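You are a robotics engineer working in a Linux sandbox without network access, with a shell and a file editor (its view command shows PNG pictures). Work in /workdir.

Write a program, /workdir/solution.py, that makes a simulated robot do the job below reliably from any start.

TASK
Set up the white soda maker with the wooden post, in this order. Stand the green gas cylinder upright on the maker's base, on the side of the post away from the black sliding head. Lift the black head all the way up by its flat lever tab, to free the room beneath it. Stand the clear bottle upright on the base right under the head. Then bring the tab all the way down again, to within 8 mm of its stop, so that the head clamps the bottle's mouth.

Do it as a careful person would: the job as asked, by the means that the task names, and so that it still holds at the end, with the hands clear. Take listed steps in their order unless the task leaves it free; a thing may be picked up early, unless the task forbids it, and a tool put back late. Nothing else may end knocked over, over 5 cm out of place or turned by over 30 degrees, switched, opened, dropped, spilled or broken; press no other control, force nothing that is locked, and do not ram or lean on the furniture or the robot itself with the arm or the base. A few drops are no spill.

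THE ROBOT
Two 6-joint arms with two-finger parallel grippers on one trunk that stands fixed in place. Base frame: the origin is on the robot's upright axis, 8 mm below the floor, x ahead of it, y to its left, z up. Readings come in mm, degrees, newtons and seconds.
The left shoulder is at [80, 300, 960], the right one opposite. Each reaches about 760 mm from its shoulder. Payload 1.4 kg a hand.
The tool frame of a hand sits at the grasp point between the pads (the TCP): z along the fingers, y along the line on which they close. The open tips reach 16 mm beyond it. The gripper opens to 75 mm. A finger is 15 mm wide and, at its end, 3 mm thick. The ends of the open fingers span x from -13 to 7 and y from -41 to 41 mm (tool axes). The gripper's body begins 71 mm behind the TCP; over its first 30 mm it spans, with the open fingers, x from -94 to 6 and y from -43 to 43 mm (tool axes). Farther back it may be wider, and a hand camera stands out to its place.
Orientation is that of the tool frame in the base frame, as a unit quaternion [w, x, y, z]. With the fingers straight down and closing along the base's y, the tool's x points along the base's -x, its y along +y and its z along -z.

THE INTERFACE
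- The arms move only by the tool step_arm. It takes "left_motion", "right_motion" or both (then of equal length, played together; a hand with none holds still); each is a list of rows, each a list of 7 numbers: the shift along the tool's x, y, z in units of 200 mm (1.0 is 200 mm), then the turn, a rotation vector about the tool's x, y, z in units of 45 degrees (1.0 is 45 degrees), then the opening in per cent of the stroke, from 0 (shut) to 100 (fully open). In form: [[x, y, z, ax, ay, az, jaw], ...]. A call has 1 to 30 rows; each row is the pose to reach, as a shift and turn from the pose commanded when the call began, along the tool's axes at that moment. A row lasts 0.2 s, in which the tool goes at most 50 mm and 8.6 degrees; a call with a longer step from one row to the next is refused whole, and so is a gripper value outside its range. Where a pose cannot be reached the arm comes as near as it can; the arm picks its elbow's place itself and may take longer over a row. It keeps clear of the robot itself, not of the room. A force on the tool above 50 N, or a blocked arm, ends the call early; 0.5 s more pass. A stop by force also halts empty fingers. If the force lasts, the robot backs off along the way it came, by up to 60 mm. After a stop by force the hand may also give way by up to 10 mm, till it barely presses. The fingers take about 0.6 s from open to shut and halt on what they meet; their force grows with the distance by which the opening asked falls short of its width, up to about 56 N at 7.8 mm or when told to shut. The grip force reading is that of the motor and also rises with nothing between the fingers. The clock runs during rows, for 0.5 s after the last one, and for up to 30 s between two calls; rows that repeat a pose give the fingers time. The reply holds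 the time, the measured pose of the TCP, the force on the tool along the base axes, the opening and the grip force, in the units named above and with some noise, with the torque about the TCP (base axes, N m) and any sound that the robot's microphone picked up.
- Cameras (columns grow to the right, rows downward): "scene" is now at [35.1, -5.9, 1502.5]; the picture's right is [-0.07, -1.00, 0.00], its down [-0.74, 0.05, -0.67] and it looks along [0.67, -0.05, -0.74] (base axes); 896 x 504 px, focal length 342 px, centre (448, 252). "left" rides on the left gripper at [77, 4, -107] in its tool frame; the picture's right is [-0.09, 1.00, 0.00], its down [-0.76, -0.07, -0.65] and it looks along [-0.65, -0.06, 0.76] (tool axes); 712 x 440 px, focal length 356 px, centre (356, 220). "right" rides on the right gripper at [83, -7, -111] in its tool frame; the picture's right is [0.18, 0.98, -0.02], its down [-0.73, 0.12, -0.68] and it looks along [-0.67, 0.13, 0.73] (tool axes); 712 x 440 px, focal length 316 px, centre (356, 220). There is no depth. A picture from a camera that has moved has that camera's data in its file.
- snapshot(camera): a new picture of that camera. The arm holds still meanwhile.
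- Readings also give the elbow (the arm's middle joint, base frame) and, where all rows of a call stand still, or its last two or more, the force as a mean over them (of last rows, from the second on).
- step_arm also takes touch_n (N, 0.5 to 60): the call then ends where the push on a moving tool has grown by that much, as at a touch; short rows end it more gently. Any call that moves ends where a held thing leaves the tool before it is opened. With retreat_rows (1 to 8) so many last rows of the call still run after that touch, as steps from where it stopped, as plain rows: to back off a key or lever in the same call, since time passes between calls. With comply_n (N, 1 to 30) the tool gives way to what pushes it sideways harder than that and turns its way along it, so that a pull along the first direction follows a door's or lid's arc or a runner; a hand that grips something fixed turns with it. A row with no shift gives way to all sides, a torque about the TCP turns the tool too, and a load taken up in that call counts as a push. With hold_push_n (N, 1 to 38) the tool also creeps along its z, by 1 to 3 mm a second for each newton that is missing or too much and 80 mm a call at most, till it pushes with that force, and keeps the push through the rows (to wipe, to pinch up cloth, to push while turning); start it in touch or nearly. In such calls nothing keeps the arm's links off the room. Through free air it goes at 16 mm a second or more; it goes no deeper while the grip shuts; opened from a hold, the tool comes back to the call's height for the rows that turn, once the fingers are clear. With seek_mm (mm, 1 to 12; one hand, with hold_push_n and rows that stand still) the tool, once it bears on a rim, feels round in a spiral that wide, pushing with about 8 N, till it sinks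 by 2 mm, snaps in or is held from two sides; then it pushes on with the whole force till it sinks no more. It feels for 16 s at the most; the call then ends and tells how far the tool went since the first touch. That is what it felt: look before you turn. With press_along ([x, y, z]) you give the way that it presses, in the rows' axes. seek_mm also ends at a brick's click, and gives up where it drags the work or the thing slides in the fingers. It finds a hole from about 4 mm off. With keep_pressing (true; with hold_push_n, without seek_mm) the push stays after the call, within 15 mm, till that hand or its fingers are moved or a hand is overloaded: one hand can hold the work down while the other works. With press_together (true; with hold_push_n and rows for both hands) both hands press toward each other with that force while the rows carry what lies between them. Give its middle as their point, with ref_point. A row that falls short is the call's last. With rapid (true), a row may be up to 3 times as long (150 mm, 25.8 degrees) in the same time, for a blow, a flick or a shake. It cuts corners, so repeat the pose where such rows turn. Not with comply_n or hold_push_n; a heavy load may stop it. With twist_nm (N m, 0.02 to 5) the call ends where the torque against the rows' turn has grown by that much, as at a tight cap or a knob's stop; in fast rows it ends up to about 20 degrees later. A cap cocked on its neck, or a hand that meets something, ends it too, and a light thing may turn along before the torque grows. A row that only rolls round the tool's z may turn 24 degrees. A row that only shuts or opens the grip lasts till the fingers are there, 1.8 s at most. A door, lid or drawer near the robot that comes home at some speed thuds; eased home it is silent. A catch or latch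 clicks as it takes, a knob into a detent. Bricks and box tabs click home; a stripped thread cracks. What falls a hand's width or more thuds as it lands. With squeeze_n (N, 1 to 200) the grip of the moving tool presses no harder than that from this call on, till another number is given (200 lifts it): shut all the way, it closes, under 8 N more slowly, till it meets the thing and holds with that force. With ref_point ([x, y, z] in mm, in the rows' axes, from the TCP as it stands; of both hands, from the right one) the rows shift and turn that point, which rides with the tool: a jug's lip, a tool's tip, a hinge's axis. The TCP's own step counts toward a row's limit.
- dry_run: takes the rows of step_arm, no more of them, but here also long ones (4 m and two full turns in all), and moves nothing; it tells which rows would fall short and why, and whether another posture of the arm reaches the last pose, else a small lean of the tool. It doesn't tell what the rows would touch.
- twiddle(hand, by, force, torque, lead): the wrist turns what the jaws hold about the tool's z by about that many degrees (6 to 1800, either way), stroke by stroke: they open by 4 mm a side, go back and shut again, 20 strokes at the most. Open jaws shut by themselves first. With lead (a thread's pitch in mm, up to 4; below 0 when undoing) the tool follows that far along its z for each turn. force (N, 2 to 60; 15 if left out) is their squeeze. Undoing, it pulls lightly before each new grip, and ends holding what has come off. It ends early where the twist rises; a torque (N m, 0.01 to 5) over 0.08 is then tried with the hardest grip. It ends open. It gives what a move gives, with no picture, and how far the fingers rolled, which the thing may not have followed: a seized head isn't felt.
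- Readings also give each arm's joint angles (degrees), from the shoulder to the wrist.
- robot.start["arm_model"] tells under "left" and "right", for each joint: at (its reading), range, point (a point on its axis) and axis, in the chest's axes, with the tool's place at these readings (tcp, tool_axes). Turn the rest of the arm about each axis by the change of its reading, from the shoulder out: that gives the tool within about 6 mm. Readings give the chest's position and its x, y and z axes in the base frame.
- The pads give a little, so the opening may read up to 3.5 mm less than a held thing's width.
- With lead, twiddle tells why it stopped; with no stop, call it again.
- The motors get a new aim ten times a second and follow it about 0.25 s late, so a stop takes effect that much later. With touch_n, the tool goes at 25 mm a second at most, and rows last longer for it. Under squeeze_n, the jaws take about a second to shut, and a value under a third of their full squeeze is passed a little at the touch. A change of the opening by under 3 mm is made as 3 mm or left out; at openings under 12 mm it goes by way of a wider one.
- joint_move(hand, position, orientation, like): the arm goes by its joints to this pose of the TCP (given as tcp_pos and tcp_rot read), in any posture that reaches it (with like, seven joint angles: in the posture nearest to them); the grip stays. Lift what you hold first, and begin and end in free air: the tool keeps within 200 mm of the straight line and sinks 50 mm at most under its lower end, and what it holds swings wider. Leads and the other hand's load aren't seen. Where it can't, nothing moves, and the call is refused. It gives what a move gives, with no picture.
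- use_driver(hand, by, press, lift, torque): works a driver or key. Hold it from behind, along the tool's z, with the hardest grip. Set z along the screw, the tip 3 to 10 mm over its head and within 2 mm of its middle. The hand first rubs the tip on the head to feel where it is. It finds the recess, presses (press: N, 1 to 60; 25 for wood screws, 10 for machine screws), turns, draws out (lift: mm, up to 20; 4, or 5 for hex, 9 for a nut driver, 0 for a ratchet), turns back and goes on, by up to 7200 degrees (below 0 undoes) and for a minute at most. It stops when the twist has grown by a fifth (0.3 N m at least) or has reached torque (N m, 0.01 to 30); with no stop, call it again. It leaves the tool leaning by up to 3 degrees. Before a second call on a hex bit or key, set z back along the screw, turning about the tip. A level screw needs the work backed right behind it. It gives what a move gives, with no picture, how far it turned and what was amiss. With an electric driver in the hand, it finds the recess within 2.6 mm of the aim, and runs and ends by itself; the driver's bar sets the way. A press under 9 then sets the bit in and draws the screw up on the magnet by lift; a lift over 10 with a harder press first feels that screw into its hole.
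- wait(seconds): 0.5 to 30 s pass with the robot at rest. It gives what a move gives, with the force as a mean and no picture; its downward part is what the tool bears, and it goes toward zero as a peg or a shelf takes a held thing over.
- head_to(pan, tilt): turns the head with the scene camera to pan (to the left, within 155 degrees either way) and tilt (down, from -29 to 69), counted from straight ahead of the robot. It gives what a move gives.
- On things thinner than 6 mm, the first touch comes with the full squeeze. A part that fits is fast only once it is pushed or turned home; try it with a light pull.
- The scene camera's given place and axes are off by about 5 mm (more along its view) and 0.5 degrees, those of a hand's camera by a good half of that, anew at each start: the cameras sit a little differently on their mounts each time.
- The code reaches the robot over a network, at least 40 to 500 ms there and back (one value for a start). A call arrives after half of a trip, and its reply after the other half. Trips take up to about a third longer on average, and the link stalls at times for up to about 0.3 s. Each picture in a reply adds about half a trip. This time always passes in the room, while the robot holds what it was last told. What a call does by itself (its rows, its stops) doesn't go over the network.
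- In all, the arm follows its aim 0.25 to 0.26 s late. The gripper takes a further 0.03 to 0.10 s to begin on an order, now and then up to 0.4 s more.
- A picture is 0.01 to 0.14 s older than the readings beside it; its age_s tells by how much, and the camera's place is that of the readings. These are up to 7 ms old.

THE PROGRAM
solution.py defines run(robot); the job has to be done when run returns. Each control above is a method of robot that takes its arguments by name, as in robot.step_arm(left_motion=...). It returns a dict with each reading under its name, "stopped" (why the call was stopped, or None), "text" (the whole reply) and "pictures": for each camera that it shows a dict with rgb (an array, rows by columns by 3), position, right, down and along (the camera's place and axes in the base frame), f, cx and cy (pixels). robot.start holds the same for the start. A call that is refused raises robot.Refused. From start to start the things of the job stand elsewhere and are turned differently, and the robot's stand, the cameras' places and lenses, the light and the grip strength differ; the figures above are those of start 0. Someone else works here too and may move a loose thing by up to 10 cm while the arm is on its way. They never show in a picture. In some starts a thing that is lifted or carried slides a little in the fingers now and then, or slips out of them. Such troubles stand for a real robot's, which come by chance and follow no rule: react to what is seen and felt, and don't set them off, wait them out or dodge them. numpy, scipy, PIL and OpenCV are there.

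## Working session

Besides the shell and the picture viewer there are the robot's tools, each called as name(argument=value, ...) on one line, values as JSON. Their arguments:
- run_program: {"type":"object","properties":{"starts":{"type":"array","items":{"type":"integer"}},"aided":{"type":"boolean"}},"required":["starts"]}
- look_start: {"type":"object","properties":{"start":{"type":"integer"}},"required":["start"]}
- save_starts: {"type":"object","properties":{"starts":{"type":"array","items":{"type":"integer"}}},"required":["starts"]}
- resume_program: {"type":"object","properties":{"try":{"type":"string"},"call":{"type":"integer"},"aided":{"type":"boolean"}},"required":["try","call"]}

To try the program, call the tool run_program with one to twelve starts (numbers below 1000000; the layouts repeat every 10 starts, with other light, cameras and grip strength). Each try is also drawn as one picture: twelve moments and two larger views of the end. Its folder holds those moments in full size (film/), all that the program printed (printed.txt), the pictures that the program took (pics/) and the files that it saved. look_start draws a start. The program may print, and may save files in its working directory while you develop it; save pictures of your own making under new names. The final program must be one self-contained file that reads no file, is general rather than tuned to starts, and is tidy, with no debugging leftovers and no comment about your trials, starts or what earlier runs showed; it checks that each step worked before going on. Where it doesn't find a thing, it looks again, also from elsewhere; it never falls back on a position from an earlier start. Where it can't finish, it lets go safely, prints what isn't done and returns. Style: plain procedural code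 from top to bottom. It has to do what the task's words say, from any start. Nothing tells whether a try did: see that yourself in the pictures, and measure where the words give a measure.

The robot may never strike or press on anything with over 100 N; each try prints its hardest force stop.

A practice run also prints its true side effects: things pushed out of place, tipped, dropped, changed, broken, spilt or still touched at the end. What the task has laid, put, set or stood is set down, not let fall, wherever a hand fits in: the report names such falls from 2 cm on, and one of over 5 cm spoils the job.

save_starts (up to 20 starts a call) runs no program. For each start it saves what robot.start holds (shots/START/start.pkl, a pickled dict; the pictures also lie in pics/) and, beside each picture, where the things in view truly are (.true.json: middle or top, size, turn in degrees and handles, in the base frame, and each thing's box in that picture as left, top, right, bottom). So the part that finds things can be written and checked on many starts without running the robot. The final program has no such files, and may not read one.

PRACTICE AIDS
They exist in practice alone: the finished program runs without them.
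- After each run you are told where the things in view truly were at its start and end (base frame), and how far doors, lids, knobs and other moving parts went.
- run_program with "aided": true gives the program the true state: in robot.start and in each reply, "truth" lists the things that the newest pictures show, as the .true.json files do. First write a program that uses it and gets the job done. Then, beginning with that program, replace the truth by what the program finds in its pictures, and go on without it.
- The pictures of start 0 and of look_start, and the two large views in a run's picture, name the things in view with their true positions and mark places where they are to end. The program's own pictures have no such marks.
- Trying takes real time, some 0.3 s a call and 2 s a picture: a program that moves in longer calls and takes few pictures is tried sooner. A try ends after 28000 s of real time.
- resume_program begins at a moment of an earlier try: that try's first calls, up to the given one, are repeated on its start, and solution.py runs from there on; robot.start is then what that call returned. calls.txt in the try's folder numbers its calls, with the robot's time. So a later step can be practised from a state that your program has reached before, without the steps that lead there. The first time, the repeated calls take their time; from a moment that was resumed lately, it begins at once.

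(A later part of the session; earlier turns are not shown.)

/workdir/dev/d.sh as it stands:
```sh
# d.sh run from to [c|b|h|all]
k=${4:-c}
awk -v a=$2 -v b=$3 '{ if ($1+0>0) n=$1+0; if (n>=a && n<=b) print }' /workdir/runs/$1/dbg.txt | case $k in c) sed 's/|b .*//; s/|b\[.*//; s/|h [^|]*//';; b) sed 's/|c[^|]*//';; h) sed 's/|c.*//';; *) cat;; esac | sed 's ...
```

```bash
cd /workdir; cat dev/p1.py; cat dev/p4.py
```

```text
"""Set up the soda maker: cylinder into its bay, head up, bottle under it, head down.

Things are found by matching their known outlines to the edges in the pictures. The same match
tells how far a hand truly lies from its readings. Lengths are in mm, poses are 4 x 4 matrices.
"""
import itertools

import cv2
import numpy as np
from scipy import ndimage
from scipy.spatial import ConvexHull
from scipy.spatial.transform import Rotation

HANDS = {"left": 1, "right": -1}
OTHER = {"left": "right", "right": "left"}
UP = np.array([0.0, 0.0, 1.0])
RANDOM = np.random.default_rng(1)
ROUNDS = 7  # how often the job is begun anew from a fresh look
WORK_HEIGHT = 885  # about where a table top is; the pictures tell its true height

# The maker's own frame: origin under the middle of its base, y toward the head, z up.
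# Boxes are (low corner, high corner, rounding); round things are lists of (radius, height).
BASE = ((-70, -115, 0), (70, 115, 20), 9.5)
POST = ((-45, -30, 10), (45, 5, 305), 8)
ROOF = ((-50, -110, 295), (50, 105, 335), 14.5)
TAB = ((-24.5, 80, 228.5), (24.5, 133.5, 239.5), 3)
DISC = [(25.5, 222.5), (25.5, 246)]
ROD = [(8, 240), (8, 290)]
BUTTON = [(19.5, 334), (19.5, 343.5)]
HEAD_Y, BUTTON_Y = 60, 30
DECK, TAB_HEIGHT, STROKE, HEAD_SLACK = 20, 234, 44, 3
TIPPING_EDGE, WEIGHT_MOMENT = -110, 1800  # lifting the tab tips the maker about this y; its weight resists, in N mm
SLOT_Y = {"cylinder": -72, "bottle": HEAD_Y}
SLOT_SLACK = {"cylinder": 11, "bottle": 7}
PROFILE = {"cylinder": [(26.6, 0), (28.7, 4), (28.7, 210), (11.5, 240), (10.6, 265)],
           "bottle": [(32.9, 0), (36, 9), (36.5, 130), (20.9, 180), (20.9, 200)]}

# Sections of a finger: (tool z, lowest tool x, highest tool x, thickness).
FINGERTIP = 16
FINGER = [(FINGERTIP, -7.3, 5.3, 2.7), (-12.5, -28, 6.6, 6.6), (-38, -50, 7, 17), (-71, -94, 7, 26)]

# What the program has learnt so far.
POSE = {}
PARENT = {"maker": "table", "head": "maker", "cylinder": "table", "bottle": "table"}
ARM = {}
CLUTTER = {}


# ---------------------------------------------------------------- poses

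def shift(x=0.0, y=0.0, z=0.0):
    step = np.stack(np.broadcast_arrays(x, y, z), -1)
    result = np.tile(np.eye(4), step.shape[:-1] + (1, 1))
    result[..., :3, 3] = step
    return result


def turn(axis, degrees):
    angle = np.radians(degrees)
    i, j = {"x": (1, 2), "y": (2, 0), "z": (0, 1)}[axis]
    result = np.tile(np.eye(4), np.shape(angle) + (1, 1))
    result[..., i, i] = result[..., j, j] = np.cos(angle)
    result[..., j, i] = np.sin(angle)
    result[..., i, j] = -np.sin(angle)
    return result


def make_pose(rotation, position):
    result = shift(*position)
    result[:3, :3] = rotation
    return result


def place_points(pose, points):
    return points @ np.swapaxes(pose[..., :3, :3], -1, -2) + pose[..., None, :3, 3]


def relative(frame, pose):
    return np.linalg.inv(frame) @ pose


def nudged(pose, change):
    """The pose shifted by change[:3] and turned about its own origin by change[3:] degrees."""
    spin = Rotation.from_rotvec(change[3:], degrees=True).as_matrix()
    return make_pose(spin @ pose[:3, :3], pose[:3, 3] + change[:3])


def difference(start, end):
    """The change that nudges start into end."""
    spin = Rotation.from_matrix(end[:3, :3] @ start[:3, :3].T).as_rotvec(degrees=True)
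    return np.r_[end[:3, 3] - start[:3, 3], spin]


def facing(yaw, pitch, roll=0.0):
    """A tool that points along yaw and pitch (downward); without roll its camera hangs below."""
    return turn("z", yaw) @ turn("y", pitch + 90) @ turn("z", roll)


def bearing(vector):
    return np.degrees(np.arctan2(vector[..., 1], vector[..., 0]))


def lean(pose):
    return np.degrees(np.arccos(min(pose[2, 2], 1.0)))


# ---------------------------------------------------------------- shapes

def solid(points):
    """A convex body as its corners, its edges and its bounding planes."""
    hull = ConvexHull(points)
    edges = np.unique(np.sort(hull.simplices[:, [0, 1, 1, 2, 2, 0]].reshape(-1, 2)), axis=0)
    return hull.points, edges, np.unique(hull.equations.round(5), axis=0)


def box_points(low, high, rounding, steps=5):
    a, b = np.meshgrid(*[np.linspace(0, np.pi / 2, steps)] * 2)
    octant = np.stack([np.cos(a) * np.cos(b), np.cos(a) * np.sin(b), np.sin(a)], -1).reshape(-1, 3)
    corner = np.subtract(high, low) / 2 - rounding + rounding * np.unique(octant.round(6), axis=0)
    signs = np.array(list(itertools.product((-1, 1), repeat=3)))
    return (np.add(high, low) / 2 + signs[:, None] * corner).reshape(-1, 3)


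def ring_points(profile, y=0.0, steps=40):
    angles = np.linspace(0, 2 * np.pi, steps, endpoint=False)
    return np.array([[r * np.cos(a), y + r * np.sin(a), z] for r, z in profile for a in angles])


def finger_points(sections, side):
    return np.array([[x, side * y, z] for z, low, high, thick in sections
                     for x in (low, high) for y in (0, thick)])


def round_solids(profile, y=0.0):
    """A round thing, cut into convex bodies where its profile bends outward."""
    radii, heights = np.transpose(profile)
    cuts = [0, *np.nonzero(np.diff(np.diff(radii) / np.diff(heights)) > 0)[0] + 1, len(profile)]
    return [solid(ring_points(profile[first:last + 1], y)) for first, last in zip(cuts, cuts[1:])]


SOLIDS = {"maker": [solid(box_points(*box)) for box in (BASE, POST, ROOF)] + round_solids(BUTTON, BUTTON_Y),
          "head": [solid(box_points(*TAB))] + round_solids(DISC, HEAD_Y) + round_solids(ROD, HEAD_Y),
          **{name: round_solids(profile) for name, profile in PROFILE.items()}}
FINGER_SOLIDS = {side: [solid(finger_points(FINGER[i:i + 2], side)) for i in range(3)] for side in (-1, 1)}
HAND_SOLIDS = [solid(box_points((-94, -48, -92), (7, 48, -59), 3, 2)),
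               solid(box_points((-95, -32, -200), (-12, 32, -90), 12, 2))]
LINK_BOXES = [((-42, -42, -30), (42, 42, 300)), ((-100, -42, -42), (0, 42, 275)), ((-100, -36, -35), (32, 36, 108))]
LINK_SOLIDS = [solid(box_points(*box, 12, 2)) for box in LINK_BOXES]


# ---------------------------------------------------------------- kinematics

SHOULDER = (60.0, 300.0, 960.0)
SHOULDER_OUT, UPPER_ARM, FOREARM, WRIST, TOOL = 20.0, 264.0, (-60.0, 0.0, 245.0), 74.0, (44.0, 0.0, 166.3)
JOINT_LOW = np.array([-140, -88, 24, -88, -88, -118])
JOINT_HIGH = np.array([140, 118, 175, 88, 88, 118])
STIFFNESS = np.array([80, 80, 80, 10, 10, 10])  # N m per radian
FRICTION = np.outer((-1, 1), (0.2, 0.6, 0.55, 0.4, 0.3, 0.25))  # degrees by which a joint trails, each way
MOST_FORCE, MOST_LEAD = 44.0, 26.5  # the peak of a push, in newtons and in degrees of lead at any joint
MOST_SLANT = 0.22  # sideways force per newton of pressure that a fingertip bears without slipping
GIVE = np.array([0, 0, -0.55, 0, 0.07, 0])  # mm and degrees per newton that the readings don't show


def links(hand, joints):
    """The poses of shoulder, elbow, wrist pitch, wrist yaw and tool at these joint angles."""
    q = np.moveaxis(joints, -1, 0)
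    foot = shift(SHOULDER[0], HANDS[hand] * SHOULDER[1], SHOULDER[2])
    shoulder = foot @ turn("z", q[0]) @ shift(SHOULDER_OUT) @ turn("y", q[1])
    elbow = shoulder @ shift(z=UPPER_ARM) @ turn("y", q[2])
    pitch = elbow @ shift(*FOREARM) @ turn("y", q[3])
    yaw = pitch @ shift(z=WRIST) @ turn("x", q[4])
    return shoulder, elbow, pitch, yaw, yaw @ turn("z", q[5]) @ shift(*TOOL)


def joints_for(hand, tool):
    """The joint angles for a tool pose, and how many mm of reach are left."""
    wrist = (tool @ shift(*np.negative(TOOL)))[..., :3, 3] - np.multiply(SHOULDER, (1, HANDS[hand], 1))
    swing = bearing(wrist)
    rest = turn("z", -swing) @ tool
    pitch = np.arctan2(-rest[..., 2, 2], rest[..., 0, 2]) + np.pi / 2
    yaw = np.arcsin(np.clip(-rest[..., 1, 2], -1, 1))
    roll = np.arctan2(rest[..., 1, 0], rest[..., 1, 1])
    out = np.hypot(wrist[..., 0], wrist[..., 1]) - SHOULDER_OUT - WRIST * np.sin(pitch)
    up = wrist[..., 2] - WRIST * np.cos(pitch)
    span, fore = np.hypot(out, up), np.linalg.norm(FOREARM)
    bend = np.arccos(np.clip((span ** 2 - UPPER_ARM ** 2 - fore ** 2) / (2 * UPPER_ARM * fore), -1, 0.99))
    shoulder = np.arctan2(out, up) - np.arctan2(fore * np.sin(bend), UPPER_ARM + fore * np.cos(bend))
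    elbow = bend - np.arctan2(FOREARM[0], FOREARM[2])
    angles = np.stack([np.radians(swing), shoulder, elbow, pitch - shoulder - elbow, yaw, roll], -1)
    return np.degrees(angles), UPPER_ARM + fore - span


def sag(hand, joints, force=UP, acts=0.0):
    """How many degrees each joint must be led ahead to exert a force that acts at this tool z."""
    along = np.r_[force, 0] @ links(hand, joints[..., None, :] + 0.1 * np.eye(7, 6))[-1]
    places = along[..., 3] + np.expand_dims(acts, -1) * along[..., 2]
    levers = (places[..., :6] - places[..., 6:]) / np.radians(0.1) / 1000
    return np.degrees(levers / STIFFNESS)
# ---------------------------------------------------------------- moving the soft arms

def between(start, end, step, degrees):
    change = difference(start, end)
    count = int(max(np.linalg.norm(change[:3]) / step, np.linalg.norm(change[3:]) / degrees)) + 1
    return [nudged(start, change * (k + 1) / count) for k in range(count)]


def in_steps(poses, step, degrees):
    return [pose for pair in zip(poses, poses[1:]) for pose in between(*pair, step, degrees)]


def rest_at(hand, reading):
    ARM[hand].update(goal=reading, command=reading, load=0.0, lag=FRICTION, sense=np.zeros(6))


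def swing(robot, hand, reading):
    """Go by the joints to a pose as the motors read it, and drop all corrections."""
    turned = np.roll(Rotation.from_matrix(reading[:3, :3]).as_quat(), 1)
    reply = robot.joint_move(hand=hand, position=reading[:3, 3].tolist(), orientation=turned.tolist())
    rest_at(hand, reading)
    accept(reply)
    if reply["stopped"]:
        raise RuntimeError(reply["stopped"])


def accept(reply):
    """Take the readings after a move; a stop makes them the commanded poses."""
    take_reply(reply)
    for hand in HANDS:
        if reply["stopped"]:
            rest_at(hand, ARM[hand]["reading"])


def give_up(robot, reason):
    """Let both arms rest where they are, and break off the present step."""
    for hand in HANDS:
        swing(robot, hand, ARM[hand]["reading"])
    raise RuntimeError(reason)


def send(robot, paths):
    """Play a list of commanded poses for one hand, or equally long lists for both."""
    for first in range(0, max(map(len, paths.values())), 30):
        motions = {}
        for hand, path in paths.items():
            arm, batch = ARM[hand], path[first:first + 30]
            steps = [difference(np.eye(4), relative(arm["command"], pose)) / np.repeat((200, 45), 3) for pose in batch]
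            motions[hand + "_motion"] = [step.tolist() + [arm["opening"] / 0.75] for step in steps]
            arm["command"] = batch[-1]
        reply = robot.step_arm(**motions)
        accept(reply)
        if reply["stopped"] or "out of reach" in reply["text"]:
            give_up(robot, reply["stopped"] or "a pose is out of reach")


def shares(sense):
    return np.array([1 - sense, 1 + sense]) / 2


def move(robot, hand, targets, speed=150.0, load=None):
    """Take the true tool through the targets in straight lines, while the force that it bears goes over to load."""
    arm = ARM[hand]
    goals = [arm["goal"]] + [with_error(hand, target, -1) for target in targets]
    path = in_steps(goals, speed / 5, speed / 20)
    load = arm["load"] if load is None else load
    path += goals[-1:] * (int(abs(load - arm["load"]) / 0.8) + 1 - len(path))
    commands, before = [arm["command"]], joints_for(hand, goals[0])[0]
    for goal, borne in zip(path, np.linspace(arm["load"], load, len(path) + 1)[1:]):
        joints = joints_for(hand, goal)[0]
        arm["sense"] = np.clip(arm["sense"] + 8 * (joints - before), -1, 1)
        lag = (shares(arm["sense"]) * (arm["lag"] + 0.07 * abs(borne) * FRICTION)).sum(0)
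        commands.append(links(hand, np.clip(joints + lag + borne * sag(hand, joints), JOINT_LOW, JOINT_HIGH))[-1])
        before = joints
    arm.update(goal=goals[-1], load=load)
    send(robot, {hand: in_steps(commands, 48, 8.3)})
    if np.linalg.norm(difference(arm["reading"], arm["goal"])[:3]) > 35:
        give_up(robot, f"the {hand} hand is held up")


def learn_lag(hand):
    """Lead each joint farther by what it has fallen short, and give that back."""
    arm = ARM[hand]
    short = joints_for(hand, arm["goal"])[0] - arm["joints"]
    arm["lag"] = np.clip(arm["lag"] + short * (0.2 + 0.6 * shares(arm["sense"])), FRICTION - 1.5, FRICTION + 1.5)
    return short


def settle(robot, hand, tolerance=2.0):
    """Lead each joint on till the tool rests at its goal."""
    arm = ARM[hand]
    for _ in range(6):
        miss = difference(arm["reading"], arm["goal"])
        if np.linalg.norm(miss[:3]) < tolerance and np.linalg.norm(miss[3:]) < tolerance / 2:
            break
        arm["sense"] = np.clip(arm["sense"] + 8 * learn_lag(hand), -1, 1)
        move(robot, hand, [])


def aim(hand):
    """Where the true tool is meant to be."""
    return with_error(hand, ARM[hand]["goal"], 1)


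def glide(robot, hand, target):
    """Go to the target in short steps, each of which makes up for the miss of the one before."""
    for pose in between(aim(hand), target, 12, 3):
        move(robot, hand, [pose], 40)
        learn_lag(hand)


def strength(hand, joints, direction, acts=FINGERTIP):
    """How many times this force vector the arm can exert, where it acts at this tool z."""
    lead = sag(hand, joints, direction, acts)
    room = np.where(lead > 0, JOINT_HIGH - joints, joints - JOINT_LOW).clip(2, MOST_LEAD)
    return (room / (abs(lead) + 1e-6)).min(-1)


def acting_place(hand, joints, force):
    """The tool z at which a force has to act so that the weak wrist bears it, and the share of it that is borne.

    Jaws that hold something pass on a moment too, so the force may act behind the place where they touch.
    """
    places = np.linspace(0, -140, 57)
    borne = np.minimum(strength(hand, joints[..., None, :], force, places), 1)
    return places[borne.argmax(-1)], borne.max(-1)


def thrust(robot, peaks):
    """Let the force of each given hand swell to its peak and ebb again.

    A peak is the force vector, the tool z at which it acts, and how far the hand is to rise meanwhile.
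    """
    swell = np.minimum(np.arange(1, 29), np.arange(27, -1, -1)).clip(0, 12)[:, None] / 12
    paths = {}
    for hand, (force, acts, rise) in peaks.items():
        arm = ARM[hand]
        lead = sag(hand, arm["joints"], force, acts) - arm["load"] * sag(hand, arm["joints"])
        lead += joints_for(hand, shift(z=rise) @ arm["reading"])[0] - arm["joints"]
        commands = np.clip(joints_for(hand, arm["command"])[0] + swell * lead, JOINT_LOW, JOINT_HIGH)
        paths[hand] = links(hand, commands)[-1]
    send(robot, paths)


def grip(robot, hand, opening):
    ARM[hand]["opening"] = opening
    send(robot, {hand: [ARM[hand]["command"]] * 3})
```

```bash
cd /workdir; bash dev/d.sh 051_start312 163 195 b | cut -c1-170; echo; bash dev/d.sh 051_start315 40 125 c | cut -c1-170; echo; bash dev/d.sh 051_start318 38 100 c | cut -c1-170
```

```text
165 obs l e[-8 -4.2 -0.8 -0.3 -0.3 1.3] miss[-1 1 1] L0.0 w75 |m 92/79 |h 95/96 44.2 |b 95/96[-24 324 0]0
169 heave ('bottle', 8) L0.8 z208 F [0.3, -0.1, -3.8]
171 obs l e[-8.4 -4.1 0.6 -0.4 -0.1 1.5] miss[1 0 2] L0.8 w39 |m 92/91 |h 93/95 44.5 |b 96/94[-22 323 16]0
 way_to 0.06 [-50.9 12 0 ]
172 STOPPED stopped in row 8 (left hand): the held thing left the tool; the commanded pose is now the measured one
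Broke off: stopped in row 8 (left hand): the held thing left the tool; the commanded pose is now the measured one.
 way_to 0.02 [ -4.2 -11.2 25.1]
192 survey |m |h 44.0 |b[-61 303 0]0
 plan_stand 0.10 [193.5 -8.1 10.7 -6.8 8.4]
 plan_stand 0.10 [193.5 -11.1 33.2 -8.8 13 ]

44 obs r e[-10.8 -8.6 1.4 0.8 -1.2 0.6] miss[1 0 2] L0.0 w75 |m 92/78 |c 78/94[19 -203 0]0 
58 heave ('cylinder', 8) L8.8 z188 F [1.3, -0.8, -11.7]
60 obs r e[-9.8 -8.4 0.6 0.6 -1.4 1.3] miss[0 0 1] L8.8 w57 |m 91/81 |c 78/94[16 -200 10]1 
 way_to 0.07 [-64.2 -32.2 0 ]
61 STOPPED stopped in row 4 (right hand): the held thing left the tool; the commanded pose is now the measured one
Broke off: stopped in row 4 (right hand): the held thing left the tool; the commanded pose is now the measured one.
 way_to 0.02 [ 5.9 20.5 0 ]
81 survey |m |c[15 -198 0]0 
 plan_stand 2832.76 [145.2 -14 -39.6 -34.9 5.1]
 plan_stand 0.09 [177.4 -1.1 30.5 58.6 0 ]
85 obs r e[-12.9 -6.4 0.1 2.1 -0.2 0.6] miss[1 -1 -3] L0.0 w0 |m 88/79 |c 90/84[16 -199 0]0 
 way_to 0.01 [ 6.1 14.4 7.2]
89 obs r e[-12.2 -5.8 2.4 0.9 -1.1 0.5] miss[-2 2 -2] L0.0 w75 |m 92/87 |c 89/92[17 -199 0]0 
92 obs r e[-12 -9.2 2.6 1 -1.2 0.6] miss[0 0 1] L0.0 w75 |m 91/89 |c 87/89[16 -199 0]0 
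96 obs r e[-10.9 -8.2 2.6 1 -1.3 0.7] miss[1 0 1] L0.0 w75 |m 91/81 |c 79/92[16 -199 0]0 
114 heave ('cylinder', 8) L8.8 z186 F [7.5, -1.3, -11.9]
116 obs r e[-9.6 -7 0.5 0.7 -1.6 1.4] miss[0 -2 -3] L8.8 w57 |m 91/83 |c 73/93[12 -198 8]1 
 way_to 0.08 [-72.7 -33.8 0 ]
120 obs r e[-7.9 -6.5 4.1 1.3 -1.5 0.8] miss[0 1 3] L8.8 w57 |m 88/93 |c 89/94[-113 -73 38]1 

40 obs r e[1.7 0.8 -3.5 0.5 1.1 0.1] miss[0 0 0] L0.0 w75 |m 93/90 |c 92/97[-79 -253 0]0 
55 STOPPED stopped (right hand): the held thing left the tool; the commanded pose is now the measured one
Broke off: stopped (right hand): the held thing left the tool; the commanded pose is now the measured one.
 way_to 0.02 [ 0.9 21.5 0 ]
73 survey |m |c[-81 -250 0]0 
 plan_stand 0.87 [170.8 -0.8 -30.8 12.1 8.9]
 plan_stand 0.11 [178.7 -2.9 37.3 56.3 6 ]
77 obs r e[-2.4 -1 -1.8 0.1 0.9 0.1] miss[0 -2 -2] L0.0 w0 |m 93/70 |c 88/85[-81 -251 0]0 
 way_to 0.01 [ 2.4 17.9 1.2]
81 obs r e[1.8 3.5 -2.2 0.4 0.7 0.4] miss[-2 0 -2] L0.0 w75 |m 93/87 |c 89/89[-81 -251 0]0 
85 obs r e[2 1.3 -2.9 0.7 0.9 0.3] miss[-1 0 -1] L0.0 w75 |m 93/90 |c 93/91[-81 -251 0]0 
90 obs r e[2.3 2.1 -3.2 0.6 1.1 0.1] miss[1 -1 -1] L0.0 w75 |m 93/92 |c 92/98[-81 -250 0]0 
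```

```bash
cd /workdir; for s in 310 311 312 313 314 315 316 317 318 319; do echo == $s; bash dev/d.sh 051_start$s 100 400 b | grep -E "obs|survey" | grep -E "\[-?[0-9] (5|6)[0-9] 2[0-9]\]" | awk 'NR<=2{print} END{print}' | cut -c1-170; done
```

```text
== 310
240 obs l e[-1.7 -1.3 -9.6 0.3 0.8 -0.6] miss[-1 1 1] L0.8 w40 |m 91/88 |h 75/85 43.6 |b 0/91[-2 62 23]0
246 obs l e[-0.1 1.2 -8.9 -0 0.6 -0.5] miss[1 -1 -3] L0.0 w60 |m 91/95 |h 85/87 43.6 |b 75/73[3 61 20]0
305 survey |m |h -0.0 |b[4 60 20]0
== 311
208 obs l e[-0.8 1.8 -4.2 3.2 -0.6 2.9] miss[1 0 0] L0.8 w40 |m 91/84 |h 70/87 43.9 |b 0/91[1 63 23]1
214 obs l e[-0.6 3 -4.9 2.6 -1 2.7] miss[2 -1 -3] L0.0 w60 |m 90/94 |h 79/84 43.7 |b 77/72[4 58 20]0
273 survey |m |h -0.2 |b[5 58 20]0
== 312
234 obs l e[-7.2 -3.4 0.8 0.1 0 1.7] miss[-1 0 0] L0.8 w39 |m 91/89 |h 70/86 43.4 |b 0/89[-1 60 23]0
240 obs l e[-6.5 -0.4 1.1 -0.3 -0.1 1.6] miss[1 -1 -1] L0.0 w60 |m 90/96 |h 89/86 43.8 |b 77/78[2 61 20]0
291 survey |m |h 0.0 |b[3 61 20]0
== 313
196 obs l e[-0.8 -12 -14.3 -1 2.3 1.7] miss[0 0 0] L0.8 w40 |m 90/91 |h 68/93 43.8 |b 84/92[0 58 23]0
202 obs l e[-0.2 -6.9 -13.3 -1.2 2.2 1.9] miss[-1 1 -4] L0.0 w60 |m 92/94 |h 94/92 43.7 |b 88/90[3 61 20]0
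251 survey |m |h -0.0 |b[4 61 20]0
== 314
206 obs r e[-0.4 -3.1 -17.5 -0.9 0.8 0.3] miss[0 0 0] L1.6 w40 |m 89/85 |h 76/83 43.6 |b 81/91[0 60 20]0
212 obs r e[0.9 -4.2 -15.4 -0.6 1 0.4] miss[1 -1 -9] L0.0 w60 |m 89/93 |h 90/89 44.0 |b 82/87[2 60 20]0
267 survey |m |h -0.1 |b[3 59 20]0
== 315
252 obs r e[-11.9 -4.6 1.8 1.7 -0.9 2.3] miss[-1 0 0] L0.8 w40 |m 88/91 |h 82/96 43.4 |b 0/88[1 57 21]1
258 obs r e[-10.6 -5.5 2.7 2.1 -0.4 2.6] miss[-2 1 1] L0.0 w60 |m 85/94 |h 84/87 43.7 |b 81/76[-1 58 20]0
316 survey |m |h -0.6 |b[1 57 20]0
== 316
198 obs r e[0.4 0.5 -5.3 0.1 0.7 -0.3] miss[-1 -1 0] L0.8 w39 |m 88/93 |h 80/92 43.6 |b 79/87[0 60 23]0
204 obs r e[0.7 -2.6 -4.3 0.2 0.8 -0.4] miss[1 1 -4] L0.0 w60 |m 88/95 |h 86/86 43.7 |b 78/73[2 60 20]0
265 survey |m |h -0.3 |b[3 60 20]0
== 317
190 obs r e[6 5.9 -10.1 -1.8 1.3 -3.2] miss[0 -1 0] L1.6 w39 |m 89/87 |h 79/94 43.4 |b 89/87[0 61 23]1
196 obs r e[6 3.7 -8.8 -1.6 1.6 -3.3] miss[1 0 -12] L0.0 w60 |m 91/94 |h 93/88 43.7 |b 84/77[5 59 20]0
255 survey |m |h -0.1 |b[4 60 20]0
== 318
237 obs l e[-4.5 2.1 -5.3 1.5 0.1 0.5] miss[0 1 0] L0.8 w41 |m 91/90 |h 50/94 43.4 |b 90/90[1 61 23]0
243 obs l e[-4.4 3.1 -3.9 1.2 0.1 0.8] miss[-1 0 -2] L0.0 w60 |m 90/95 |h 87/89 43.7 |b 92/70[2 62 20]0
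295 survey |m |h 0.1 |b[3 62 20]0
== 319
212 obs l e[-1.1 -0.8 -9.4 0.1 1.1 -1.4] miss[1 0 1] L0.8 w40 |m 87/89 |h 60/92 43.5 |b 89/92[2 59 23]0
218 obs l e[-0.6 1.8 -8.8 -0.4 1 -1.4] miss[-1 1 -3] L0.0 w60 |m 89/94 |h 82/93 43.7 |b 88/77[2 60 20]0
274 survey |m |h 0.0 |b[3 61 20]0
```

```bash
cd /workdir; cat dev/p5.py; cat dev/wrap.py
```

```text
# ---------------------------------------------------------------- choosing grasps and ways

STAND_OFF, CARRY_HEIGHT, POISE, HOVER = 110, 12, 12, 2.5
STIFF_TAB = 25.0  # the force in newtons for which a hold on the tab is chosen
MOST_LOAD = {"cylinder": 16.0, "bottle": 5.0}
RELEASE = {"cylinder": 70.0, "bottle": 60.0, "head": 28.0}

# Balls (x, y, z, radius) that enclose a hand and a forearm.
HAND_BULK = np.array([(0, 0, 3, 16), (-18, 0, -25, 28), (-44, 0, -72, 64), (-44, 0, -125, 42), (-70, 0, -170, 78),
                      (35, 0, -110, 30), (90, 0, -115, 32)])
FOREARM_BULK = np.linspace((-50, 0, 60, 50), (-60, 0, 245, 45), 4)
BULK_RADII = np.r_[HAND_BULK[:, 3], FOREARM_BULK[:, 3]]

# The ranges in which the holds on tab and base are chosen.
TAB_CHOICES = [(112, 123), (-100, 30), (-6, 24), (-1, 1)]
BASE_CHOICES = [(-52, -10), (30, 95), (15, 70), (-100, 80), (-110, 110)]


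def outside(gaps):
    return np.linalg.norm(np.maximum(gaps, 0), axis=-1) + np.minimum(gaps.max(-1), 0)


def box_distance(points, box):
    return outside(np.maximum(box[0] - points, points - box[1]))


def round_distance(points, profile):
    radii, heights = np.transpose(profile)
    x, y, z = np.moveaxis(points, -1, 0)
    return outside(np.stack([np.hypot(x, y) - np.interp(z, heights, radii), z - heights[-1], heights[0] - z], -1))


def clearance(points, ignore=()):
    """How far each point is from all that stands on the table, and from the table."""
    flat = points.reshape(-1, 3)
    local = {name: place_points(np.linalg.inv(POSE[name]), flat) for name in SOLIDS if name not in ignore}
    gaps = [box_distance(local["maker"], box) for box in (BASE, POST, ROOF)]
    gaps += [round_distance(local["maker"] - (0, BUTTON_Y, 0), BUTTON) - 10]
    gaps += [round_distance(local[name], profile) for name, profile in PROFILE.items() if name in local]
    if "head" in local:
        gaps += [box_distance(local["head"], TAB), round_distance(local["head"] - (0, HEAD_Y, 0), DISC)]
    if "table" not in ignore:
        gaps.append(local["maker"][:, 2])
    for hand in HANDS:
        if ARM[hand]["posted"]:
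            gaps += list(np.linalg.norm(flat - arm_bulk(hand, POSE[hand])[:, None], axis=2) - BULK_RADII[:, None])
    if CLUTTER:
        cells = (flat - CLUTTER["corner"]).T / MAP_CELL
        gaps.append(ndimage.map_coordinates(CLUTTER["distance"], cells, order=1, mode="nearest") / 2)
    return np.min(gaps, 0).reshape(points.shape[:-1])


def hand_balls(hand, opening):
    """The hand as balls (x, y, z, radius) in the tool's frame."""
    z = np.arange(-71, 17, 7.25)
    top = np.interp(z, (-50, -40, -20, 16), (-94, -62, -39, -7))
    thick = np.interp(z, (-71, -50, -20, 16), (26, 22, 9, 3))
    balls = [(x, side * (opening / 2 + thick[i]), z[i], 0)
             for i in range(len(z)) for x in (top[i], top[i] / 2, 7) for side in (-1, 1)]
    balls += [(x, y, -76, 17) for x in (-80, -44, -8) for y in (-34, 0, 34)]
    balls += [(-44, 0, -110, 33), (-44, 0, -140, 33), (-44, 0, -170, 36), (-110, 0, -167, 40)]
    camera = (ARM[hand]["bracket"] @ shift(z=-10))[:3, 3]
    return np.vstack([balls, np.linspace((0, 0, -100, 12), (*camera, 22), 4)])


def thing_balls(hand, name):
    radii, heights = np.transpose(PROFILE[name])
    rings = [(np.interp(z, heights, radii), z) for z in np.linspace(0, heights[-1], 6)]
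    return np.pad(place_points(relative(POSE[hand], POSE[name]), ring_points(rings, steps=12)), ((0, 0), (0, 1)))


def danger(room):
    """Near 0 with plenty of room, 1 at a touch, and rising steeply beyond."""
    return np.exp(-np.maximum(room, -10) / 3) + np.maximum(-10 - room, 0) * 5 + 0.02 * np.exp(-np.maximum(room, 0) / 20)


def touch_risk(tools, balls, ignore=()):
    return danger((clearance(place_points(tools, balls[:, :3]), ignore) - balls[:, 3]).min(-1)).sum(0)


def posture(hand, tools):
    return joints_for(hand, shift(*-ARM[hand]["error"][:3]) @ tools)


def arm_bulk(hand, tools):
    """The middles of the balls round hand and forearm."""
    elbows = links(hand, posture(hand, tools)[0])[1]
    return np.concatenate([place_points(tools, HAND_BULK[:, :3]), place_points(elbows, FOREARM_BULK[:, :3])], -2)


def arm_risk(hand, tools):
    """The risk that the arm can't take these poses, or that its forearm touches something."""
    joints, reach = posture(hand, tools)
    degrees = np.minimum(joints - JOINT_LOW, JOINT_HIGH - joints).min(-1)
    return (danger(reach - 4) + danger(2 * degrees - 10)).sum(0) + touch_risk(links(hand, joints)[1], FOREARM_BULK)


def best_choice(judge, *bounds):
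    """Seek the numbers within the bounds to which judge gives the least risk; return all that it says of them."""
    low, high = np.transpose(bounds)
    count = len(bounds) ** 2 // 2
    choices = RANDOM.uniform(low, high, (60 * count, len(bounds)))
    choices = choices[np.argsort(judge(*choices.T)[0])[:count]]
    for spread in np.geomspace(0.5, 0.03, 3 * len(bounds)):
        steps = RANDOM.normal(size=(count, 10, len(bounds))) * RANDOM.random((count, 10, len(bounds))) ** 2
        steps[:, 0] = 0
        trials = np.clip(choices[:, None] + spread * (high - low) * steps, low, high)
        verdict = judge(*trials.reshape(-1, len(bounds)).T)
        choices = trials[np.arange(count), verdict[0].reshape(count, 10).argmin(1)]
    return [column[verdict[0].argmin()] for column in verdict]


def backed(tool, distance):
    """The tool drawn back on a level line."""
    yaw = np.radians(bearing(tool[..., :3, 2]))
    return shift(-distance * np.cos(yaw), -distance * np.sin(yaw)) @ tool


def approach_line(tool):
    return np.array([backed(tool, distance) for distance in (0, 15, 35, 60, 85, STAND_OFF)])


def held_by(hand):
    return [name for name in PROFILE if PARENT[name] == hand]


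def way_to(hand, target, most_risk=25):
    """Poses that lead to the target, bowed out as far as it takes to pass all things."""
    line = np.array(between(aim(hand), target, 20, 6))
    bow = np.sin(np.linspace(0, np.pi, len(line) + 1)[1:, None]).clip(0) ** 0.8
    held, balls = held_by(hand), hand_balls(hand, ARM[hand]["width"])

    def judge(x, y, z):
        tools = shift(bow * x, bow * y, bow * z) @ line[:, None]
        risk = touch_risk(tools, balls + (0, 0, 0, 8), held) + arm_risk(hand, tools) + (x * x + y * y + z * z) / 3e5
        for name in held:
            risk += touch_risk(tools, thing_balls(hand, name) + (0, 0, 0, 4), (name, "table")) + z / 100
        return risk, tools.swapaxes(0, 1)

    least, poses = best_choice(judge, (-200, 100), (-200, 200), (0, 30 if held else 200))
    if least > most_risk:
        raise RuntimeError(f"the {hand} hand has no clear way")
    return list(poses)


def way_in(name, side):
    """Where a thing's foot goes in the maker's frame: beside the base, over its rim, and into its slot."""
    x, y = -np.cos(np.radians(side)), np.sin(np.radians(side)) * np.sign(SLOT_Y[name])

    def clear_of(box, room):
        far = np.minimum((box[1][0] + room) / -x, (room - box[0][1] - abs(SLOT_Y[name])) / (abs(y) + 1e-6))
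        return shift(far * x, SLOT_Y[name] + far * y)

    return np.array([clear_of(BASE, PROFILE[name][1][0] + 18), clear_of(ROOF, 20), shift(0 * x, SLOT_Y[name])])


def gape(name):
    """How wide the jaws open to take a thing: at the maker there is less room."""
    return RELEASE[name] if ground(name) else 75.0


def plan_stand(hand, name):
    """The risk, the grasp in the thing's frame, and the thing's poses on its way in."""
    ahead = bearing(POSE["maker"][:3, 0]) - bearing(POSE[name][:3, 0])
    heights, pitches = ((140, 195), (-14, 15)) if name == "cylinder" else ((193.5, 193.5), (-22, 10))

    def judge(height, pitch, pick, place, side):
        grasp = shift(z=height) @ facing(ahead + pick, pitch) @ shift(z=-3)
        stations = way_in(name, side) @ turn("z", place - pick - ahead)
        picking = approach_line(POSE[name] @ grasp)
        placing = POSE["maker"] @ shift(z=DECK + 6) @ stations @ grasp
        placing = np.concatenate([placing[:2], approach_line(placing[2])])
        risk = (touch_risk(picking, hand_balls(hand, gape(name)), [name]) + arm_risk(hand, picking)
                + touch_risk(placing, hand_balls(hand, RELEASE[name]), [name]) + arm_risk(hand, placing)
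                + ((height - 180) / 200) ** 2 + (pitch / 100) ** 2 + ((pick - place) / 400) ** 2 + (side / 300) ** 2)
        return risk, grasp, stations.swapaxes(0, 1)

    return best_choice(judge, heights, pitches, (-100, 100), (-80, 80), (0, 80))


def travel(way):
    """How far the head is from its upper (way 1) or lower (way -1) stop."""
    return way * (STROKE * (way > 0) - in_maker("head")[2])


def judge_tab_grasp(hand, way, y, yaw, depth, side):
    """The risk of this hold on a stiff tab, the grasp, and the tool z at which the force would act."""
    grasp = shift(0, y, TAB_HEIGHT) @ facing(yaw, 0, np.copysign(90, side)) @ shift(z=depth - FINGERTIP)
    overlap = depth + 1 / np.maximum(np.cos(np.radians(yaw)) / TAB[1][0], np.sin(np.radians(yaw)) / (y - TAB[1][1]))
    coming = approach_line(POSE["head"] @ grasp)
    tools = np.concatenate([coming, shift(z=way * travel(way)) @ coming[:3]])
    from_disc = round_distance(place_points(grasp, hand_balls(hand, 0)[:, :3]) - (0, HEAD_Y, 0), DISC).min(-1)
    joints, reach = posture(hand, tools[::6])
    acts, borne = np.min(acting_place(hand, joints, way * STIFF_TAB * UP), 1)
    prying = np.maximum((FINGERTIP - acts) / overlap - 1, 0)
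    risk = (touch_risk(tools, hand_balls(hand, RELEASE["head"]), ["head"]) + arm_risk(hand, tools[[0, 5, 6]])
            + danger(from_disc) + danger(overlap - 10) + danger(reach.min(0) / 1.5 - 14)
            + (prying / 4) ** 2 + (5 - 5 * borne) ** 2)
    return risk, grasp, acts


def judge_base_press(hand, x, y, pitch, yaw, roll):
    """The risk of pressing on the base with shut fingers, the arm's force there, and the pose just above it."""
    above = shift(x, y, DECK + 3 + POISE) @ facing(yaw, pitch, roll) @ shift(z=-FINGERTIP)
    tools = approach_line(POSE["maker"] @ above)
    pressing, balls = shift(z=-POISE) @ tools[:1], hand_balls(hand, 0)
    risk = touch_risk(tools, balls) + touch_risk(pressing, balls[balls[:, 2] < -20]) + arm_risk(hand, tools[::5])
    return risk, strength(hand, posture(hand, pressing[0])[0], -UP), above


def side_force(lift, lift_y, hold, hold_y):
    """How hard the hands must draw tab and base apart sideways, so that a lift doesn't tip the maker."""
    tipping = lift * (lift_y - TIPPING_EDGE) - hold * (hold_y - TIPPING_EDGE) - WEIGHT_MOMENT
    return np.maximum(tipping, 0) / (TAB_HEIGHT - DECK)


def crowding(hand, grasps, pressing):
    """The risk that the hand at the tab meets the other one, which presses in these poses."""
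    sliding, holding = arm_bulk(hand, approach_line(POSE["head"] @ grasps)[[0, 3, 5]]), arm_bulk(OTHER[hand], pressing)
    gaps = np.linalg.norm(sliding[..., None, :] - holding[:, None], axis=-1) - BULK_RADII - BULK_RADII[:, None]
    return danger(gaps.min((0, 2, 3)))


def plan_slide(hand, way):
    """The risk, and the grasp on the tab."""
    def judge(*choice):
        risk, grasp, _ = judge_tab_grasp(hand, way, *choice)
        return risk + ARM[OTHER[hand]]["posted"] * crowding(hand, grasp, POSE[OTHER[hand]][None]), grasp

    return best_choice(judge, *TAB_CHOICES)


def plan_lifting(hand):
    """The risk of lifting the tab with this hand, and the pose from which the other one presses on the base."""
    def judge(*choice):
        lift_risk, grasp, acts = judge_tab_grasp(hand, 1, *choice[:4])
        hold_risk, hold, above = judge_base_press(OTHER[hand], *choice[4:])
        meeting = crowding(hand, grasp, POSE["maker"] @ shift(z=-POISE) @ above)
        slant = side_force(STIFF_TAB, (grasp @ shift(z=acts))[:, 1, 3], hold, above[:, 1, 3]) / hold
        return lift_risk + hold_risk + meeting + (2 * slant) ** 2, above

    return best_choice(judge, *TAB_CHOICES, *BASE_CHOICES)


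# ================= dev wrapper
import copy, pickle, traceback, time
np.set_printoptions(suppress=True, linewidth=220, precision=1)
import builtins
OUT = open('dbg.txt', 'w') if 'REPLAY' not in globals() else None
def print(*a, **k): builtins.print(*a, **k, file=OUT, flush=True)
LOG = []; TRUTH = {}; VIEWS = []; STATES = {}
class Spy:
    def __init__(s, robot):
        s.r = robot; s.start = robot.start; s.Refused = robot.Refused; s.n = 0; s.note(robot.start)
        LOG.append(('start', {}, robot.start))
    def note(s, r):
        for t in r.get('truth') or []: TRUTH[t['name']] = dict(t, n=s.n)
        if 'time_s' in r: s.last = r
    def __getattr__(s, name):
        def call(**kw):
            try: r = getattr(s.r, name)(**kw)
            except s.Refused as e:
                LOG.append((name, kw, str(e))); print('REFUSED', name, e); raise
            s.n += 1; s.note(r); LOG.append((name, kw, r))
            if r['stopped']: print(s.n, 'STOPPED', r['stopped'])
            for k in r:
                if 'sound' in k or 'hear' in k: print(s.n, 'SOUND', r[k])
            return r
        return call
def true_poses():
    out = {}
    t = TRUTH.get('soda maker')
    if t: out['maker'] = shift(*t['centre'][:2], t['foot_top_z'][0]) @ turn('z', t['yaw'] + 180)
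    for k, y in (('soda maker bottle stand', 60), ('soda maker gas cylinder bay', -70)):
        u = TRUTH.get(k)
        if u and (not t or u['n'] > t['n']): out['maker'] = shift(*u['top']) @ turn('z', u['yaw'] + 180) @ shift(0, -y, -20); t = u
    return out
def report(robot, hand, tag, views=()):
    s = '%3d %-7s' % (robot.n, tag)
    if hand:
        a = ARM[hand]; s += '%s e%s miss%s L%.1f w%.0f' % (hand[0], a['error'], difference(a['goal'], a['reading'])[:3].round().astype(int), a['load'], a['width'])
    M = true_poses().get('maker')
    for name, tn in (('maker', None), ('head', 'soda maker sealing head'), ('cylinder', 'gas cylinder'), ('bottle', 'soda bottle')):
        if name not in POSE: continue
        s += ' |' + name[0]
        if views: s += ' ' + '/'.join('%d' % (100 * agreement(v, name)[0]) for v in views)
        t = TRUTH.get(tn)
        if name == 'maker':
            if M is not None: s += str(difference(M, POSE['maker'])[[0, 1, 2, 5]].round().astype(int))
        elif name == 'head': s += ' %.1f' % in_maker('head')[2] + (' T%.1f' % (44 - t['now']) if t else '')
        else:
            mid = (relative(POSE['maker'], POSE[name]) @ shift(z=PROFILE[name][-1][1] / 2))[:3, 3]
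            s += str(in_maker(name).round().astype(int)) + '%.0f' % lean(POSE[name])
            if t and M is not None: s += ' d%s%s' % ((mid - place_points(np.linalg.inv(M), np.array([t['centre']]))[0]).round().astype(int), t['tilt']) + ('?' if t['n'] < robot.n - 1 else '')
    print(' '.join(s.split()).replace('[ ', '['))
def hook(name, after=None, before=None):
    f = globals()[name]
    def g(*a, **k):
        if before: before(*a)
        r = f(*a, **k)
        if after: after(r, *a)
        return r
    globals()[name] = g
def seen_hook(r, robot, hand, *a):
    report(robot, hand, 'obs', r)
    STATES[robot.n] = copy.deepcopy((POSE, ARM, PARENT, TRUTH))
    if 'overlay' in globals(): VIEWS.append((robot.n, [overlay(v, scale=2 if v['camera'] == 'scene' else 1) for v in r]))
_observe = observe
def observe(robot, hand, *a):
    LOOKS.clear()
    try: return _observe(robot, hand, *a)
    finally: seen_hook(LOOKS[-2:], robot, hand)
LOOKS = []
hook('look', lambda r, *a: LOOKS.append(r))
hook('survey', lambda r, robot, *a: report(robot, None, 'survey'))
hook('heave', lambda r, robot, hand, *a: print(robot.n, 'heave', a, 'L%.1f z%.0f' % (ARM[hand]['load'], POSE[hand][2, 3] - POSE['maker'][2, 3]), 'F', robot.last[hand + '_wrist_force']))
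_bc = best_choice
def best_choice(f, *b):
    r = _bc(lambda *c: (*f(*c), np.transpose(c)), *b); print('   ', f.__qualname__.split('.')[0], '%.2f' % r[0], r[-1].round(1)); return r[:-1]
hook('stand', None, lambda robot, name: print('== stand', name, robot.last['time_s']))
hook('slide_head', None, lambda robot, h, w: print('== poise', (h, 'up' if w > 0 else 'down'), robot.last['time_s']))
hook('thrust', lambda r, robot, p: print(robot.n, 'thrust', *['%s %.0f H%.0f a%.0f %s' % (h[0], f[0][2], f[0][1], f[1], (relative(POSE['maker'], POSE[h]) @ shift(z=16))[:3, 3].round().astype(int)) for h, f in p.items()]))
_run = run
def run(robot):
    spy = Spy(robot)
    try:
        _run(spy)
    except Exception:
        print(traceback.format_exc()[-600:])
    finally:
        if 'overlay' not in globals(): pickle.dump(LOG, open('log.pkl', 'wb')); pickle.dump(STATES, open('states.pkl', 'wb'))
```

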